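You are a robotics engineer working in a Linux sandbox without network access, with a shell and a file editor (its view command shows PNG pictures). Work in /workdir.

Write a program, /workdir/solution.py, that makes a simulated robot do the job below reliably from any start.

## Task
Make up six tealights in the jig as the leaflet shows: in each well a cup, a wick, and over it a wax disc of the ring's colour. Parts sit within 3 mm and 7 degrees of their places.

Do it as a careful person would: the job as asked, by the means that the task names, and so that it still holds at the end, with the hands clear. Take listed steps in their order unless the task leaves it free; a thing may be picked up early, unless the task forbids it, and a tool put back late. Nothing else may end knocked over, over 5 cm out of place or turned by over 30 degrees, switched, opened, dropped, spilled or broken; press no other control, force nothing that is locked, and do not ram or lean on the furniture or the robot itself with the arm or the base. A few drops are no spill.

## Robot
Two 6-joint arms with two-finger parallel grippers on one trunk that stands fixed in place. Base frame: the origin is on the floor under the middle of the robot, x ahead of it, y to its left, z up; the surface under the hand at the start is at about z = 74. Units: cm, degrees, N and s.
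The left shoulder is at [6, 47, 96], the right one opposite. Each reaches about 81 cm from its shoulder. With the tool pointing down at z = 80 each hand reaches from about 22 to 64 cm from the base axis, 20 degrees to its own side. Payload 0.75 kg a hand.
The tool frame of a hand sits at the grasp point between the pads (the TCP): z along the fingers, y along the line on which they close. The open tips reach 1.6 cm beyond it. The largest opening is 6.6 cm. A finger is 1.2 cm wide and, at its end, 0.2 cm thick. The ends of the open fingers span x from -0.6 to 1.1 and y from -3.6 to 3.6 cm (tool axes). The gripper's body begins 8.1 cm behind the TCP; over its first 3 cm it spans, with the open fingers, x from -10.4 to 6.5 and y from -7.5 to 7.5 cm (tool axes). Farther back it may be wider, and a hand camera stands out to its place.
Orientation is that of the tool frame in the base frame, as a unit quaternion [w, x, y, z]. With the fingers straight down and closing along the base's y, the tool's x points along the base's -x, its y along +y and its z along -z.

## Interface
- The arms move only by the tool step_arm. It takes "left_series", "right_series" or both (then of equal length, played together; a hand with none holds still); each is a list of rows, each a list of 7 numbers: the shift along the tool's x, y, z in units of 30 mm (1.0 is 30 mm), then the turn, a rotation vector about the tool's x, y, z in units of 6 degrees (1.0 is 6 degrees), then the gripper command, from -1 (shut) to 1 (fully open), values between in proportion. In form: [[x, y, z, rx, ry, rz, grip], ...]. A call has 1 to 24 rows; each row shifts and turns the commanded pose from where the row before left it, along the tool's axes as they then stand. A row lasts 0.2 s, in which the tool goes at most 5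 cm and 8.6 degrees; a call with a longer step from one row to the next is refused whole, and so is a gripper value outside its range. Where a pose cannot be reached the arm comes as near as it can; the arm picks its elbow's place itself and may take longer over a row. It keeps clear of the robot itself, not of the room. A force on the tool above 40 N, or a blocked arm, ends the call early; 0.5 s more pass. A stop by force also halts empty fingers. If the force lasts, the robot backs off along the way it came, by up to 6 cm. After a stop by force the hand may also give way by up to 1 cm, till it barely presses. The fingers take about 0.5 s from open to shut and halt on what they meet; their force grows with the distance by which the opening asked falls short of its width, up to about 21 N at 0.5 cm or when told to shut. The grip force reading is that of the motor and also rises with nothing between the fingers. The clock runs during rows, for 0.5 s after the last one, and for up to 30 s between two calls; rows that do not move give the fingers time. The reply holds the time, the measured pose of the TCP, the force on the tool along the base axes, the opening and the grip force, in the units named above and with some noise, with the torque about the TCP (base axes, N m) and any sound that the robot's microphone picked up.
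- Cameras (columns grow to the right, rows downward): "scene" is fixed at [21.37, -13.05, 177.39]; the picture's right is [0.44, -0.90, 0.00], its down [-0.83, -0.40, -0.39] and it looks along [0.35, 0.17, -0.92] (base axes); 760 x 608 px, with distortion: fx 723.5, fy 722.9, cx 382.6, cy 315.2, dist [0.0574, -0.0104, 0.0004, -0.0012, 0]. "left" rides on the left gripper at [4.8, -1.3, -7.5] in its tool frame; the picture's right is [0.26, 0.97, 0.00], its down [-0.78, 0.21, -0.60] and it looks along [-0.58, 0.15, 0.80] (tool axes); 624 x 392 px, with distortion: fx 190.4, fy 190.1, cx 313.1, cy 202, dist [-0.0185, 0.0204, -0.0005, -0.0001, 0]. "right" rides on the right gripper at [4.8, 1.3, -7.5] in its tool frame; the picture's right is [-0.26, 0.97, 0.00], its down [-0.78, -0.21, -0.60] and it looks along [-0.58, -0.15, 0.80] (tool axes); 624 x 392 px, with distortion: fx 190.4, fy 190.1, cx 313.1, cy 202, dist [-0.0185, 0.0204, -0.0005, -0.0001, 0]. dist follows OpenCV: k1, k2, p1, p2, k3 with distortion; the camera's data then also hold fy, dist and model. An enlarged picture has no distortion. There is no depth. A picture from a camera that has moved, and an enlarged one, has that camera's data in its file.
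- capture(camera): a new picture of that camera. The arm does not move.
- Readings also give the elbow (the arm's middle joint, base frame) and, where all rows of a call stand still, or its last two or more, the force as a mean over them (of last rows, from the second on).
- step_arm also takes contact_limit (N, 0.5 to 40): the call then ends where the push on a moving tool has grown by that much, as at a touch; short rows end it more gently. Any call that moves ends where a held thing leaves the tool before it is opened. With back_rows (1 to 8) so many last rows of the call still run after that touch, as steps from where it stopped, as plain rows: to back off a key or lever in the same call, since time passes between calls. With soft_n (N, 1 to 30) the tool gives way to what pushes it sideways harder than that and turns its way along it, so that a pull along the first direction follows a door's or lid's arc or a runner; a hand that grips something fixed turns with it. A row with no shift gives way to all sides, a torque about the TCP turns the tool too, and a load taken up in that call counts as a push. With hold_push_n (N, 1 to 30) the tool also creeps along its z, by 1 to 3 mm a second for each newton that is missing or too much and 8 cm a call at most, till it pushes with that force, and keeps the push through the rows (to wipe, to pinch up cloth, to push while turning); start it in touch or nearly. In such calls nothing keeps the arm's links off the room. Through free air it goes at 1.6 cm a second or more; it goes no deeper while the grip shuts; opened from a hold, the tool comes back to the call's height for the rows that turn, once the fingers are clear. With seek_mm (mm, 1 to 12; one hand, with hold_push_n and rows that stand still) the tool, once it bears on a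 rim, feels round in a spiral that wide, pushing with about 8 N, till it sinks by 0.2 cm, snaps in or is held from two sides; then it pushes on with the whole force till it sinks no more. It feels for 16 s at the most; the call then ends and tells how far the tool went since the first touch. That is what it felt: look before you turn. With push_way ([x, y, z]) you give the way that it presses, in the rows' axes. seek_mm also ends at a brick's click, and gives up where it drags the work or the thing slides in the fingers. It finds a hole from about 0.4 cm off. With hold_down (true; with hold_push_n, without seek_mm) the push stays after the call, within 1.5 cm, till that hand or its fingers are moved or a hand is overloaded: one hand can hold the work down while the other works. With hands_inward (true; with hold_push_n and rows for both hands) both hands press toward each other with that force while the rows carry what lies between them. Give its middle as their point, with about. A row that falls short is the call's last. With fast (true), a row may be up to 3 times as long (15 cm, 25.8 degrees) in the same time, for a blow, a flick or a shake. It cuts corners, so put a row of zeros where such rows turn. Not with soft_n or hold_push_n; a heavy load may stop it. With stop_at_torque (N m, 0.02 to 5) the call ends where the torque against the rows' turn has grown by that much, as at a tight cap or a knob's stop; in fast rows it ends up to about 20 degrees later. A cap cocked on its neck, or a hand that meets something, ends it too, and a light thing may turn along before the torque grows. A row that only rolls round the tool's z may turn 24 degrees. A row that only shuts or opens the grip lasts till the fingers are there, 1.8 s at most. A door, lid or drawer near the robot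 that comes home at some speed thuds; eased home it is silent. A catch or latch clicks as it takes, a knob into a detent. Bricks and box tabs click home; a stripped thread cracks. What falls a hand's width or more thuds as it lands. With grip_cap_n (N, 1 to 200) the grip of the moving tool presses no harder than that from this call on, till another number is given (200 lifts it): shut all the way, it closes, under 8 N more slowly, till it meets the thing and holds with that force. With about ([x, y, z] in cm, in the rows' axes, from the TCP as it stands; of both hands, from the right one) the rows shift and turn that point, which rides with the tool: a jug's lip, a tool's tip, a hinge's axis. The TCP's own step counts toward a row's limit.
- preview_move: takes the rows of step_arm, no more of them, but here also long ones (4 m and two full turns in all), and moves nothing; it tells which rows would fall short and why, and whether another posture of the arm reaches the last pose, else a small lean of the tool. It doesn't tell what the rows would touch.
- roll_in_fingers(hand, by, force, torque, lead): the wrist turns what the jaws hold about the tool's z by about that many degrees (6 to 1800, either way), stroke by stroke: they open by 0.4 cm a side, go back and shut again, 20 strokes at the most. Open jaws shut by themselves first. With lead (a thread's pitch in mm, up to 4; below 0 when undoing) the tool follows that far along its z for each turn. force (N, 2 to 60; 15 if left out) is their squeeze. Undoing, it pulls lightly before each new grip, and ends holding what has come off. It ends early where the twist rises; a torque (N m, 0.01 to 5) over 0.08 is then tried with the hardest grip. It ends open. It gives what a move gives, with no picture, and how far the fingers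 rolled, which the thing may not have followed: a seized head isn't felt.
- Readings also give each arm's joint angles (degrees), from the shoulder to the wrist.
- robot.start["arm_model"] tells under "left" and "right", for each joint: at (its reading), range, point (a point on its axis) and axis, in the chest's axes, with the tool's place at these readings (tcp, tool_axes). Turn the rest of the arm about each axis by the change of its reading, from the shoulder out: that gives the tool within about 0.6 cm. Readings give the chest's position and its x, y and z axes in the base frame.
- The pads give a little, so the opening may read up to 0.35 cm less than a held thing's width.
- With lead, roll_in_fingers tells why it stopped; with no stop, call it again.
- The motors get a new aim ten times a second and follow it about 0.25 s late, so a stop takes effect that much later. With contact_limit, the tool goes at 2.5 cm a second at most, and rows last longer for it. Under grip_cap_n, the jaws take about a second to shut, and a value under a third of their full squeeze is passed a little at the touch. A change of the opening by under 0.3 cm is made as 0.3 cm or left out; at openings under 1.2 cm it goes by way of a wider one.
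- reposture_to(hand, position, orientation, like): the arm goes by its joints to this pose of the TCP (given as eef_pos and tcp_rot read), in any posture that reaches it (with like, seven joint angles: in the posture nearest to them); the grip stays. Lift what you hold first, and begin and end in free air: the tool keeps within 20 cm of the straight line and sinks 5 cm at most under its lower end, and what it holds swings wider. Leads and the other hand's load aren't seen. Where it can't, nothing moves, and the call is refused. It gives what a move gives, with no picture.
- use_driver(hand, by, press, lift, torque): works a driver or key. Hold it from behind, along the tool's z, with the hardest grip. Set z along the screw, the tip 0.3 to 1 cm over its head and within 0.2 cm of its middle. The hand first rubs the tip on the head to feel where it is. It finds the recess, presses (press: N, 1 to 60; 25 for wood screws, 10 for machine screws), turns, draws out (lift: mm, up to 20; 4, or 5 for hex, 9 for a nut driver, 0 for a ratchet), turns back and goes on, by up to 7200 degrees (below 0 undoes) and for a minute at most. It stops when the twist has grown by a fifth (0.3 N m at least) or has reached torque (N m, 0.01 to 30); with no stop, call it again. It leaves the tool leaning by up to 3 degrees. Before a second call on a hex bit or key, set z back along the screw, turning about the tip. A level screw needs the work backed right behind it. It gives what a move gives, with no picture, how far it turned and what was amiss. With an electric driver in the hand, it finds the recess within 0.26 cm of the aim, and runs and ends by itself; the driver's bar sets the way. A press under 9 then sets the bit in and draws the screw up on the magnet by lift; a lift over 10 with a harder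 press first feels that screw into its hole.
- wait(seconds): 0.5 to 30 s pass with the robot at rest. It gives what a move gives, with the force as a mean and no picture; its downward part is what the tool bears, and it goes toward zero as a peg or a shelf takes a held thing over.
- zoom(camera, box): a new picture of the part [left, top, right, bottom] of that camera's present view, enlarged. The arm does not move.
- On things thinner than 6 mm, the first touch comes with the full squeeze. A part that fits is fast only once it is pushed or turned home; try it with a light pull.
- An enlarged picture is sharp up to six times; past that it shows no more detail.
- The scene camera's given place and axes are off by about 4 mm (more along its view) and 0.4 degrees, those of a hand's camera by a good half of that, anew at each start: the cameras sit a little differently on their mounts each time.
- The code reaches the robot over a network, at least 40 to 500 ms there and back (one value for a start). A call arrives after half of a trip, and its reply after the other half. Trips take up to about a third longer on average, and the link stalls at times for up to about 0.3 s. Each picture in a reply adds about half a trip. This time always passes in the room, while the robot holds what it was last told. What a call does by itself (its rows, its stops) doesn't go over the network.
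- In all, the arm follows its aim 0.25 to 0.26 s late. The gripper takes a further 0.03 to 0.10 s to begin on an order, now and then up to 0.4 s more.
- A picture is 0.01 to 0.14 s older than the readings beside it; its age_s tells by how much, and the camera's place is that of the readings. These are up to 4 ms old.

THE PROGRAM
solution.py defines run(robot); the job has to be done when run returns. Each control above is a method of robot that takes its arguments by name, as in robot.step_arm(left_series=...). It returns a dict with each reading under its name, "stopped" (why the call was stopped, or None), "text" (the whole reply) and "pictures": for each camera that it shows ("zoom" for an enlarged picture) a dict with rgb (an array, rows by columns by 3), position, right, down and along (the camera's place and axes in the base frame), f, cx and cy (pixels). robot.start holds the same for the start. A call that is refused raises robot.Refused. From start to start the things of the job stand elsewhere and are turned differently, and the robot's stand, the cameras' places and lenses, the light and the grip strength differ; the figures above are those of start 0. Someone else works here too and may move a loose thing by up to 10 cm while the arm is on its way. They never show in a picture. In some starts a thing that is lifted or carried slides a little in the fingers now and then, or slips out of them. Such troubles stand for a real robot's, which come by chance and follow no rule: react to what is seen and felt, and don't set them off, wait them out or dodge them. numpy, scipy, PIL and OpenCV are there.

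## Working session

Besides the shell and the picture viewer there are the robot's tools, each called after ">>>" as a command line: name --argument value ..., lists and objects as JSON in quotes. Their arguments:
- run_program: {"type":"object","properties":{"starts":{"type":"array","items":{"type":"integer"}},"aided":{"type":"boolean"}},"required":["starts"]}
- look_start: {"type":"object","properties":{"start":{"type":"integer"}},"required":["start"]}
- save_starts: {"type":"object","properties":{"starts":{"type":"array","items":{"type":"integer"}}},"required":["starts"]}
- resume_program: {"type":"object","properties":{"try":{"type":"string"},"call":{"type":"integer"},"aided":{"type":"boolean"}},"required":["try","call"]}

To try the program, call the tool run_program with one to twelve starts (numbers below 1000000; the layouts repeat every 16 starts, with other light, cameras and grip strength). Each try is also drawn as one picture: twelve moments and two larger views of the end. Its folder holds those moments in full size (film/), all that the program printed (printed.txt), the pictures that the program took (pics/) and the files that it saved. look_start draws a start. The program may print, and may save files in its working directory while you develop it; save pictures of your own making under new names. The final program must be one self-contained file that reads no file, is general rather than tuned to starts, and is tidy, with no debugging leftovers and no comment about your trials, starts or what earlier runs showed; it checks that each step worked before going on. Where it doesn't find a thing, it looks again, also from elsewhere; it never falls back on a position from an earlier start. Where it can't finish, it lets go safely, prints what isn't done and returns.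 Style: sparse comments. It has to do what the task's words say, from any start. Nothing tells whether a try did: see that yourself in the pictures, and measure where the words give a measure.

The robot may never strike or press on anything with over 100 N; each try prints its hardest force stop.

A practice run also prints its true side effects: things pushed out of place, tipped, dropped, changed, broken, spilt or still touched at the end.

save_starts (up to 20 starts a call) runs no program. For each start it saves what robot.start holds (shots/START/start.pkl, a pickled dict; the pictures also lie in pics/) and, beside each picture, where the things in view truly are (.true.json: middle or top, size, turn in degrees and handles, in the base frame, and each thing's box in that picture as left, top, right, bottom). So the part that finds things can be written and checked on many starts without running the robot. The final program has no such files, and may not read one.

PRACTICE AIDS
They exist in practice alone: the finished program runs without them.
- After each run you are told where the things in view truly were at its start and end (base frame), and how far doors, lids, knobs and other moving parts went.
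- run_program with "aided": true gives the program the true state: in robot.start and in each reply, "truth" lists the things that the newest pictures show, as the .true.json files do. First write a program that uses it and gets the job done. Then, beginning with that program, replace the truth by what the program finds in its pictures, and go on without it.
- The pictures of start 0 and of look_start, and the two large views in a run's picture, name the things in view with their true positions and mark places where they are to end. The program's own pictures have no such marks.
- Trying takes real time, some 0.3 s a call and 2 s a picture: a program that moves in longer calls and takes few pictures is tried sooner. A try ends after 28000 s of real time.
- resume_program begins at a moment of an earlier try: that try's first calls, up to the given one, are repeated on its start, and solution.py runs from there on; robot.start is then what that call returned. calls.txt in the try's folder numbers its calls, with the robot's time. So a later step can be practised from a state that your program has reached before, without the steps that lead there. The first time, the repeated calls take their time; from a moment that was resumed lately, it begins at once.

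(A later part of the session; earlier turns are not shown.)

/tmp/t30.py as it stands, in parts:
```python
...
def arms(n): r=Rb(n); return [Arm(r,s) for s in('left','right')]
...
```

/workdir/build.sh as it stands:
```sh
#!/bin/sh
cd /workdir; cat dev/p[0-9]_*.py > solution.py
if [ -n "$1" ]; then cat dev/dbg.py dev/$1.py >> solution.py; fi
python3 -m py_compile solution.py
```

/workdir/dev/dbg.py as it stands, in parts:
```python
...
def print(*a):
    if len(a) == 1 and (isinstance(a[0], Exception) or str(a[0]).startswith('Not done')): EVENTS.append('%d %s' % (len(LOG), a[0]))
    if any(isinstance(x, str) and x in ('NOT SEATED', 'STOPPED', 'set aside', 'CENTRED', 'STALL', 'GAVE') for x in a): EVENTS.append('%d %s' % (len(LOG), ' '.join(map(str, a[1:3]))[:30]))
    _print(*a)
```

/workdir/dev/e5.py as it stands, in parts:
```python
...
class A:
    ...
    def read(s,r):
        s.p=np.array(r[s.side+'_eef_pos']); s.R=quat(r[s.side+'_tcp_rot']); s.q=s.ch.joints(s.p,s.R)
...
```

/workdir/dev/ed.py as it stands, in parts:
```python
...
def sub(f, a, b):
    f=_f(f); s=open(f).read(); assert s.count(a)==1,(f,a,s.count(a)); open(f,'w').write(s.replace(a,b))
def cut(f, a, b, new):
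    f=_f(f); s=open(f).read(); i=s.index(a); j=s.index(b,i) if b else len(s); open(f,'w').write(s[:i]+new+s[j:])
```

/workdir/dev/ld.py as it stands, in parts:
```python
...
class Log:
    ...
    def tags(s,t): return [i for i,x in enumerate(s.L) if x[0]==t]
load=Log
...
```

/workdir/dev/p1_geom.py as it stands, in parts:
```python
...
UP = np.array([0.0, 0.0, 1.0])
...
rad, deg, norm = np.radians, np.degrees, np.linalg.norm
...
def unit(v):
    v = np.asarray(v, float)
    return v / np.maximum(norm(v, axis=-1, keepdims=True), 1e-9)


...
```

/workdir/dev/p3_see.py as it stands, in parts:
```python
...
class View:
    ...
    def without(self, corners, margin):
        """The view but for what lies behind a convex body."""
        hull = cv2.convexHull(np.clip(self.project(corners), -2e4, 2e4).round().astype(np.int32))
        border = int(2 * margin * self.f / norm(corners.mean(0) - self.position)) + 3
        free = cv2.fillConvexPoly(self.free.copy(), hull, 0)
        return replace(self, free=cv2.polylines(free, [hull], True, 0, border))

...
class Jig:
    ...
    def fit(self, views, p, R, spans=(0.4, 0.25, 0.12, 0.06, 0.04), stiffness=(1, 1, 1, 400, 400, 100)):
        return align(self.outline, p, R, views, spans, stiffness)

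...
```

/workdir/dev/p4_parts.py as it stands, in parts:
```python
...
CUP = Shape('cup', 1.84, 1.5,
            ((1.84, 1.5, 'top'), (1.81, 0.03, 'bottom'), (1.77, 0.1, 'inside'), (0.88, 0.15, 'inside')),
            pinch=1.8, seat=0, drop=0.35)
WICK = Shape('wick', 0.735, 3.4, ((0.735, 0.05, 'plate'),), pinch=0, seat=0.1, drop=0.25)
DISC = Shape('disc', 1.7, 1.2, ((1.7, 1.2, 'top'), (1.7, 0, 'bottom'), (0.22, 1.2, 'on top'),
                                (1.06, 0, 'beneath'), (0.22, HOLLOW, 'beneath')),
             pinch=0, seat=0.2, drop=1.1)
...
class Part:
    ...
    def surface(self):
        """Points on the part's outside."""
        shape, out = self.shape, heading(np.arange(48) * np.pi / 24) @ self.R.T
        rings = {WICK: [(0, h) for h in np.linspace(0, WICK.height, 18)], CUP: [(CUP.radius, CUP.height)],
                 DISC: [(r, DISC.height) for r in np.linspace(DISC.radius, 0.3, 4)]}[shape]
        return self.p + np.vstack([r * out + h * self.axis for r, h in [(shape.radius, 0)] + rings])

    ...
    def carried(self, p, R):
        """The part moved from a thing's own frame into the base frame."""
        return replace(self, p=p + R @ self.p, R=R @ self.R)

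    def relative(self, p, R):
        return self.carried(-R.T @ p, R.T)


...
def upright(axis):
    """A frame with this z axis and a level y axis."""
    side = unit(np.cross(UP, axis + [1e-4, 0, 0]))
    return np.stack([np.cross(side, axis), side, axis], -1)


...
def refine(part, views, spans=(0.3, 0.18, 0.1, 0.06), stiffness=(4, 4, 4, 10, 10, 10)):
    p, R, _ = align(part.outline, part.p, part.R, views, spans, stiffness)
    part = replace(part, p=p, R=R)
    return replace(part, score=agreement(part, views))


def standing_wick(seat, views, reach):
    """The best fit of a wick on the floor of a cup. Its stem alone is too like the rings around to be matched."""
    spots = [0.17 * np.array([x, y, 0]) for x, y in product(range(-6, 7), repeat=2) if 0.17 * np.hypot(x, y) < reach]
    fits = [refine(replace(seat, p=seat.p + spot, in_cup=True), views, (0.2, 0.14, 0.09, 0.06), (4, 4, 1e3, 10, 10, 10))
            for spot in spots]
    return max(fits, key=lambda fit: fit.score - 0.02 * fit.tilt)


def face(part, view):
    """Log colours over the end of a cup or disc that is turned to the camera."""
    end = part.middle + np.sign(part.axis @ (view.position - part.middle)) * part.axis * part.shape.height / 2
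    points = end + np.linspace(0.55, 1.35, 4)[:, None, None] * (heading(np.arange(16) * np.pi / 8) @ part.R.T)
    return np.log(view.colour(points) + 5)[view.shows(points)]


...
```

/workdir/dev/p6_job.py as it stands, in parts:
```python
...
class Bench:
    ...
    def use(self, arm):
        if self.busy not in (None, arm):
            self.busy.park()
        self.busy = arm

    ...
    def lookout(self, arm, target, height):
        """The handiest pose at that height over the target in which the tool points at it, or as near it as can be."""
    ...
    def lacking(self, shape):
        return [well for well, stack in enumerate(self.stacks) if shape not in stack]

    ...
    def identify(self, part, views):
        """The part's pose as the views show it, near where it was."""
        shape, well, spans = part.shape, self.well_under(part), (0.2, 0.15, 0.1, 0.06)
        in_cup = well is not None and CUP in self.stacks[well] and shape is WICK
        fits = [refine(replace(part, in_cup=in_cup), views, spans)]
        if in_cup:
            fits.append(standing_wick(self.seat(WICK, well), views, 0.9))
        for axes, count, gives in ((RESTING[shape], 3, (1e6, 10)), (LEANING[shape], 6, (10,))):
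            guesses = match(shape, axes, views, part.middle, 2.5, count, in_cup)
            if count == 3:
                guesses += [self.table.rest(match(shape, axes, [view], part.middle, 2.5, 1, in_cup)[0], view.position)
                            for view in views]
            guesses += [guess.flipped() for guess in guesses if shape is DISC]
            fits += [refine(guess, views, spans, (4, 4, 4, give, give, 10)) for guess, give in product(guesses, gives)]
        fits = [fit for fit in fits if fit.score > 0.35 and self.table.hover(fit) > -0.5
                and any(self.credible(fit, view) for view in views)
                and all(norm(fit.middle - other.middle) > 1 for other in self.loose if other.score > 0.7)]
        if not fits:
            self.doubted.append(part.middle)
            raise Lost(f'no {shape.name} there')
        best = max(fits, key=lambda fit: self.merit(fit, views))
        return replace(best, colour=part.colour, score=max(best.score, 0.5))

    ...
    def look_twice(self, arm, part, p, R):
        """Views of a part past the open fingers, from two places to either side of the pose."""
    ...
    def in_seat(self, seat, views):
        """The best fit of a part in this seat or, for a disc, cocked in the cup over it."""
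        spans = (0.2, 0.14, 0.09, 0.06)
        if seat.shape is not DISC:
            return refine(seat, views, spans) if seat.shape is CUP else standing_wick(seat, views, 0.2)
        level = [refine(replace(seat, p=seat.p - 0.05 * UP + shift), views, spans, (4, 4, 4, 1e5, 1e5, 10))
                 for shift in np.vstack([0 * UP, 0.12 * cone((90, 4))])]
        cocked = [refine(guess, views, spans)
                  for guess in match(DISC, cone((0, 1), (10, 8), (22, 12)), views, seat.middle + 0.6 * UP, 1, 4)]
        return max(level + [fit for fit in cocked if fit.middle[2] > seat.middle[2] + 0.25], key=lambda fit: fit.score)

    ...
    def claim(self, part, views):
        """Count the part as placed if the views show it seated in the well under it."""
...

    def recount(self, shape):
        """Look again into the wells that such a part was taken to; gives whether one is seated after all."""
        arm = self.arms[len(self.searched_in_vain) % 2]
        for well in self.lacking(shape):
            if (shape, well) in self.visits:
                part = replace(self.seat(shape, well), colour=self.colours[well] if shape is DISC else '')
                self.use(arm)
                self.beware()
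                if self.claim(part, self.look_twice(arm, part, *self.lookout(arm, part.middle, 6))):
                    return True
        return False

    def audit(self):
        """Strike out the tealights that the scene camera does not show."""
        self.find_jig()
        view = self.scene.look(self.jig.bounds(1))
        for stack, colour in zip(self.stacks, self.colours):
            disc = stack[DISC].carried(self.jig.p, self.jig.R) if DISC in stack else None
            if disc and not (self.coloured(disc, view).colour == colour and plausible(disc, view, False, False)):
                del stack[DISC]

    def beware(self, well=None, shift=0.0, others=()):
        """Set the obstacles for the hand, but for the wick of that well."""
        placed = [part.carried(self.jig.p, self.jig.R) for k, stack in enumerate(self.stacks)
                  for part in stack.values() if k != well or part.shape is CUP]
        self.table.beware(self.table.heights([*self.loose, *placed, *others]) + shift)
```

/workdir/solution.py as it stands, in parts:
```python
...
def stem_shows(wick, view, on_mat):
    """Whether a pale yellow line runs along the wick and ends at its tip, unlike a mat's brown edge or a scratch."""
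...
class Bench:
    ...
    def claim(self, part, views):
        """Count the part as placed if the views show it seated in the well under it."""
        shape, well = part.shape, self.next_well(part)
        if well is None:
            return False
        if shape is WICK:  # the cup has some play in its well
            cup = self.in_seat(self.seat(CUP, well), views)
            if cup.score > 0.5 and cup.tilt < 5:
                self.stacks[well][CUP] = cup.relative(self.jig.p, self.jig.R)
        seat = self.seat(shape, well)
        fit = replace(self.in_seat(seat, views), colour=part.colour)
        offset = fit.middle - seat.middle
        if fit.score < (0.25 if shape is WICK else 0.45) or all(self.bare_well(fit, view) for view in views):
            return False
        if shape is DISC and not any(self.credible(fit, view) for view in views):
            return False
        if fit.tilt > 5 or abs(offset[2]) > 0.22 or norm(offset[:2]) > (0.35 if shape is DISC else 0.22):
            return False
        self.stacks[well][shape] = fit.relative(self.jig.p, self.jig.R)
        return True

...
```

View /tmp/a.png

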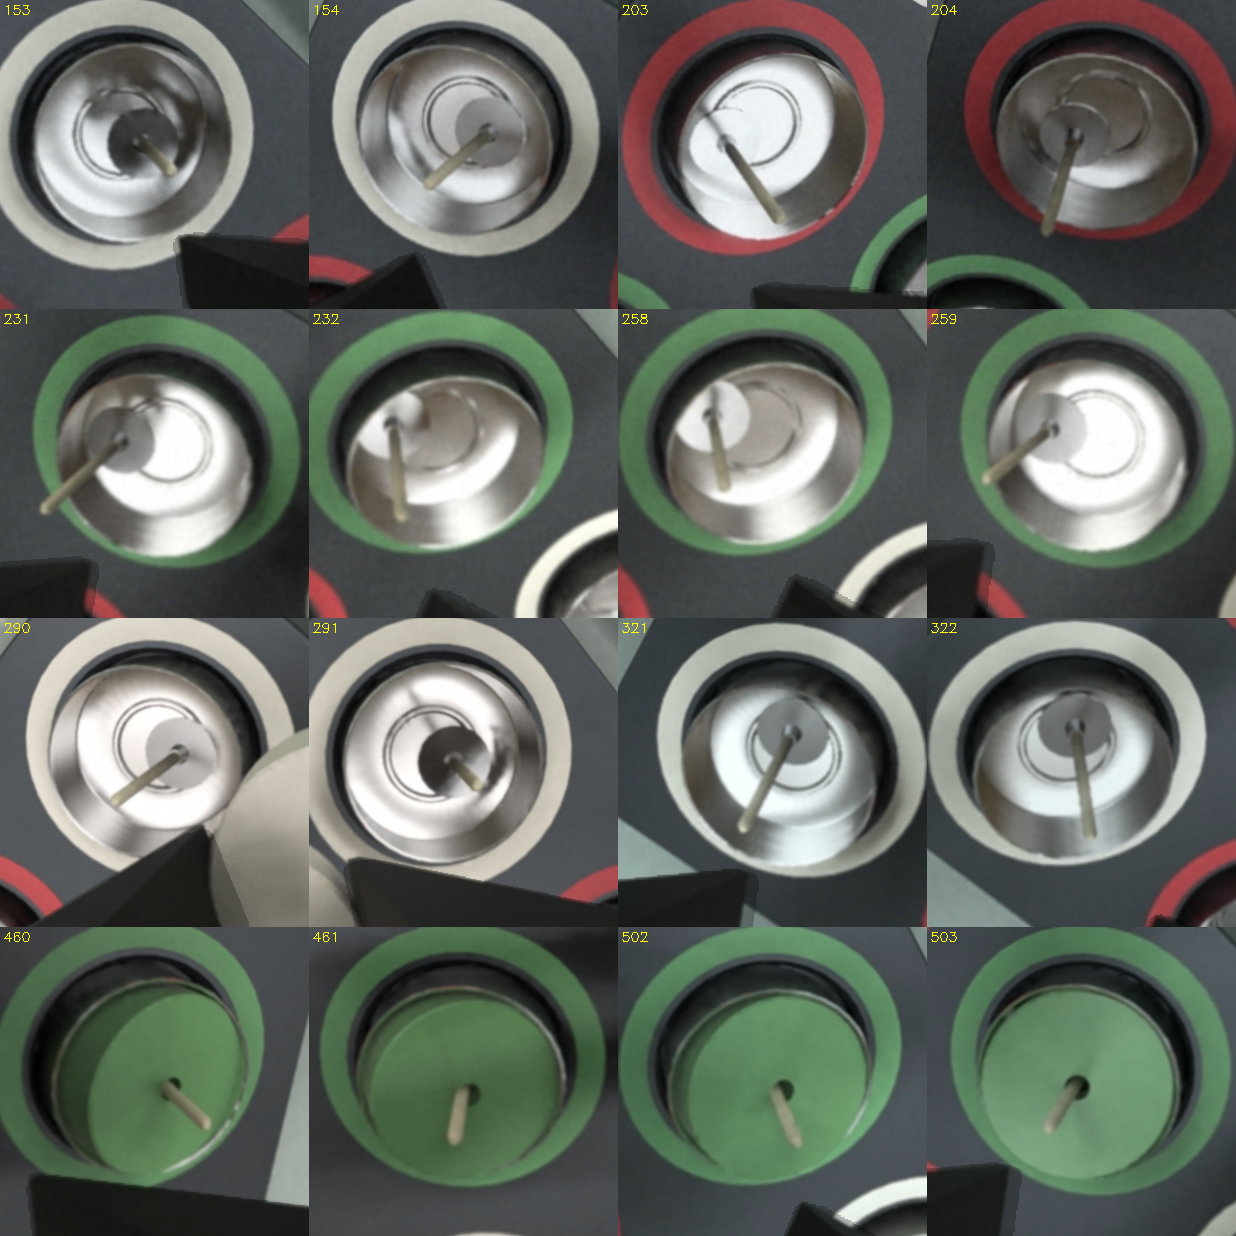

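```bash
cd /workdir && cat > /tmp/e.py <<'E'
exec(open('/workdir/dev/ed.py').read())
cut('p4_parts','def standing_wick','def face(','''def standing_wick(seat, views):
    """The best fit of a wick on the floor of a cup: in the recess, leaning on its rim or beside it."""
    fits = []
    for spot in 0.17 * np.array([[x, y, 0] for x, y in product(range(-6, 7), repeat=2) if np.hypot(x, y) < 6.5]):
        axis = unit(UP - 0.1 * unit(spot)) if 0.3 < norm(spot) < 0.7 else UP
        guess = Part(WICK, seat.p + spot + 0.1 * norm(spot) * UP, upright(axis), in_cup=True)
        fits.append(refine(guess, views, (0.2, 0.14, 0.09, 0.06), (4, 4, 1e3, 10, 10, 10)))
    return max(fits, key=lambda fit: fit.score - 0.1 * norm(fit.p - seat.p) - 0.007 * fit.tilt)


''')
sub('p6_job','views, 0.9))','views))')
sub('p6_job','standing_wick(seat, views, 0.2)','standing_wick(seat, views)')
cut('p6_job','    def recount','    def audit','''    def recount(self, shape):
        """Look again into the wells that such a part was taken to; gives whether one is there after all."""
        arm = self.arms[len(self.searched_in_vain) % 2]
        for well in self.lacking(shape):
            if (shape, well) not in self.visits or well in map(self.well_under, self.loose):
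                continue
            part = replace(self.seat(shape, well), colour=self.colours[well] if shape is DISC else '')
            self.use(arm)
            self.beware()
            views = self.look_twice(arm, part, *self.lookout(arm, part.middle, 6))
            if self.claim(part, views):
                return True
            wick = standing_wick(part, views) if shape is WICK else None
            if wick and wick.score > 0.45:
                self.loose.append(wick)
                return True
        return False

''')
E
cat dev/ed.py; python3 /tmp/e.py; grep -n "^def standing_wick" -A14 dev/p4_parts.py | tail -6; grep -n "def audit" -B3 dev/p6_job.py; awk 'length>120 {print FILENAME": "FNR}' dev/p?_*.py; cat > /tmp/q.py <<'E'
exec(open('/workdir/dev/ld.py').read())
from multiprocessing import Pool
cv2.setNumThreads(1)
old={(r[0],r[1]):r for r in pickle.load(open('/tmp/wr.pkl','rb'))}
def job(run):
    L=load(run); rows=[]; cups=[]
    for i in L.tags('claim'):
        d=L[i]; part=d['part']
        if part.shape is CUP and d['ok']: cups.append(part)
        if part.shape is not WICK: continue
        if (run,i) in old and old[run,i][7]>0.5 and old[run,i][8]<3: continue
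        tip=L.L[i-2][0]=='held'
        pair=(i-6,i-5) if tip else (i-2,i-1)
        if any(L.L[j][0]!='look' for j in pair): continue
        views=[L[j]['v'] for j in pair]
        if tip:
            held=L[i-2]['part'].relative(*L[i-3]['tool'])
            views=[v.without(held.carried(*v.tool).surface(),0.1) for v in views]
        cup=min(cups[::-1],key=lambda c:norm(c.p-part.p))
        c2=refine(Part(CUP,np.r_[cup.p[:2],75.58],np.eye(3)),views,(0.2,0.14,0.09,0.06))
        seat=Part(WICK,np.r_[c2.p[:2],75.66],np.eye(3),in_cup=True)
        best=standing_wick(seat,views)
        rows.append((run,i,bool(d['ok']),part.score,best.score,best.tilt,norm((best.middle-seat.middle)[:2]),norm((best.p-seat.p)[:2])))
    return rows
runs=[r.split('/')[-2] for r in sorted(glob.glob('/workdir/runs/06[5678]*/log.pkl'))][::-1]
with Pool(2) as P: R=sum(P.map(job,runs,1),[])
def f(r): return ' '.join('%.2f'%x if isinstance(x,(float,np.floating)) else str(x) for x in r)
print(len(R))
for r in R:
    if not r[2] or r[4]<0.36 or r[5]>4.3 or r[6]>0.16 or r[7]>.24: print(f(r))
E
time python3 /tmp/q.py
```

```text
import glob
def _f(f): return glob.glob('/workdir/dev/'+f+'*')[0] if not f.endswith('.py') else '/workdir/dev/'+f
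def sub(f, a, b):
    f=_f(f); s=open(f).read(); assert s.count(a)==1,(f,a,s.count(a)); open(f,'w').write(s.replace(a,b))
def cut(f, a, b, new):
    f=_f(f); s=open(f).read(); i=s.index(a); j=s.index(b,i) if b else len(s); open(f,'w').write(s[:i]+new+s[j:])
195-
196-def face(part, view):
197-    """Log colours over the end of a cup or disc that is turned to the camera."""
198-    end = part.middle + np.sign(part.axis @ (view.position - part.middle)) * part.axis * part.shape.height / 2
199-    points = end + np.linspace(0.55, 1.35, 4)[:, None, None] * (heading(np.arange(16) * np.pi / 8) @ part.R.T)
200-    return np.log(view.colour(points) + 5)[view.shows(points)]
313-                return True
314-        return False
315-
316:    def audit(self):
129
068_start116 155 False 0.26 0.37 3.37 0.93 0.88
068_start116 179 True 0.37 0.52 4.99 0.26 0.41
068_start116 205 False -0.03 0.56 0.08 0.71 0.71
068_start116 209 False -0.01 0.55 0.50 0.70 0.71
068_start116 233 False -0.03 0.34 5.10 1.10 0.96
068_start116 257 False -0.12 0.17 5.97 0.99 1.12
068_start116 260 False -0.14 0.35 3.30 1.07 1.00
068_start116 467 False -0.10 0.44 2.53 1.05 0.98
068_start116 552 False -0.04 0.38 4.29 1.06 0.94
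068_start116 638 False -0.06 0.43 2.97 1.06 0.98
068_start110 162 True 0.30 0.44 6.07 0.29 0.47
068_start110 188 False 0.01 0.58 0.14 0.69 0.69
068_start110 192 False 0.05 0.65 0.68 0.69 0.71
068_start110 216 False 0.06 0.51 0.45 0.90 0.91
068_start110 220 False -0.09 0.58 0.19 0.89 0.89
068_start110 296 False 0.40 0.38 6.05 0.30 0.48
068_start110 323 False 0.51 0.59 6.37 0.28 0.47
068_start110 402 True 0.41 0.59 6.53 0.32 0.52
068_start110 520 True 0.38 0.48 4.64 0.29 0.43
067_start116 193 True 0.38 0.43 4.06 0.15 0.27
067_start116 369 True 0.58 0.60 4.03 0.15 0.27
067_start116 409 False 0.37 0.50 0.32 0.08 0.07
066_start114 149 True 0.32 0.40 5.65 0.14 0.31
065_start103 170 True 0.34 0.33 0.52 0.08 0.06
real	1m51.628s
user	3m31.129s
sys	0m0.873s
```

```bash
cd /workdir && cat > /tmp/e.py <<'E'
exec(open('/workdir/dev/ed.py').read())
sub('p4_parts','''        fits.append(refine(guess, views, (0.2, 0.14, 0.09, 0.06), (4, 4, 1e3, 10, 10, 10)))
''','''        fit = refine(guess, views, (0.2, 0.14, 0.09, 0.06), (4, 4, 1e3, 10, 10, 10))
        fits.append(replace(fit, score=fit.score + 0.12 * all(stem_shows(fit, view, False) for view in views)))
''')
sub('p6_job','(0.25 if shape is WICK else 0.45)','(0.35 if shape is WICK else 0.45)')
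E
python3 /tmp/e.py; sed -i 's/r\[4\]<0.36/r[4]<0.46/' /tmp/q.py; python3 /tmp/q.py; awk 'length>120 {print FILENAME": "FNR}' dev/p?_*.py; ./build.sh; python3 -c "import solution"; tail -5 solution.py; grep -c "pickle\|development" solution.py
```

```text
129
068_start116 155 False 0.26 0.38 5.82 0.30 0.47
068_start116 179 True 0.37 0.64 4.99 0.26 0.41
068_start116 205 False -0.03 0.68 0.08 0.71 0.71
068_start116 209 False -0.01 0.67 0.50 0.70 0.71
068_start116 233 False -0.03 0.46 5.10 1.10 0.96
068_start116 257 False -0.12 0.17 5.97 0.99 1.12
068_start116 260 False -0.14 0.47 3.30 1.07 1.00
068_start116 467 False -0.10 0.56 2.53 1.05 0.98
068_start116 552 False -0.04 0.50 4.29 1.06 0.94
068_start116 638 False -0.06 0.55 2.97 1.06 0.98
068_start110 162 True 0.30 0.56 6.07 0.29 0.47
068_start110 188 False 0.01 0.70 0.14 0.69 0.69
068_start110 192 False 0.05 0.77 0.68 0.69 0.71
068_start110 216 False 0.06 0.63 0.45 0.90 0.91
068_start110 220 False -0.09 0.70 0.19 0.89 0.89
068_start110 296 False 0.40 0.50 6.05 0.30 0.48
068_start110 323 False 0.51 0.71 6.37 0.28 0.47
068_start110 402 True 0.41 0.71 6.53 0.32 0.52
068_start110 520 True 0.38 0.60 4.64 0.29 0.43
067_start116 193 True 0.38 0.55 4.06 0.15 0.27
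067_start116 369 True 0.58 0.72 4.03 0.15 0.27
067_start116 409 False 0.37 0.62 0.32 0.08 0.07
066_start114 149 True 0.32 0.52 5.65 0.14 0.31
065_start103 170 True 0.34 0.45 0.52 0.08 0.06
                print(f'Not done: {len(self.lacking(shape))} of the wells lack their {shape.name}.')


def run(robot):
    Job(robot).do()
0
```

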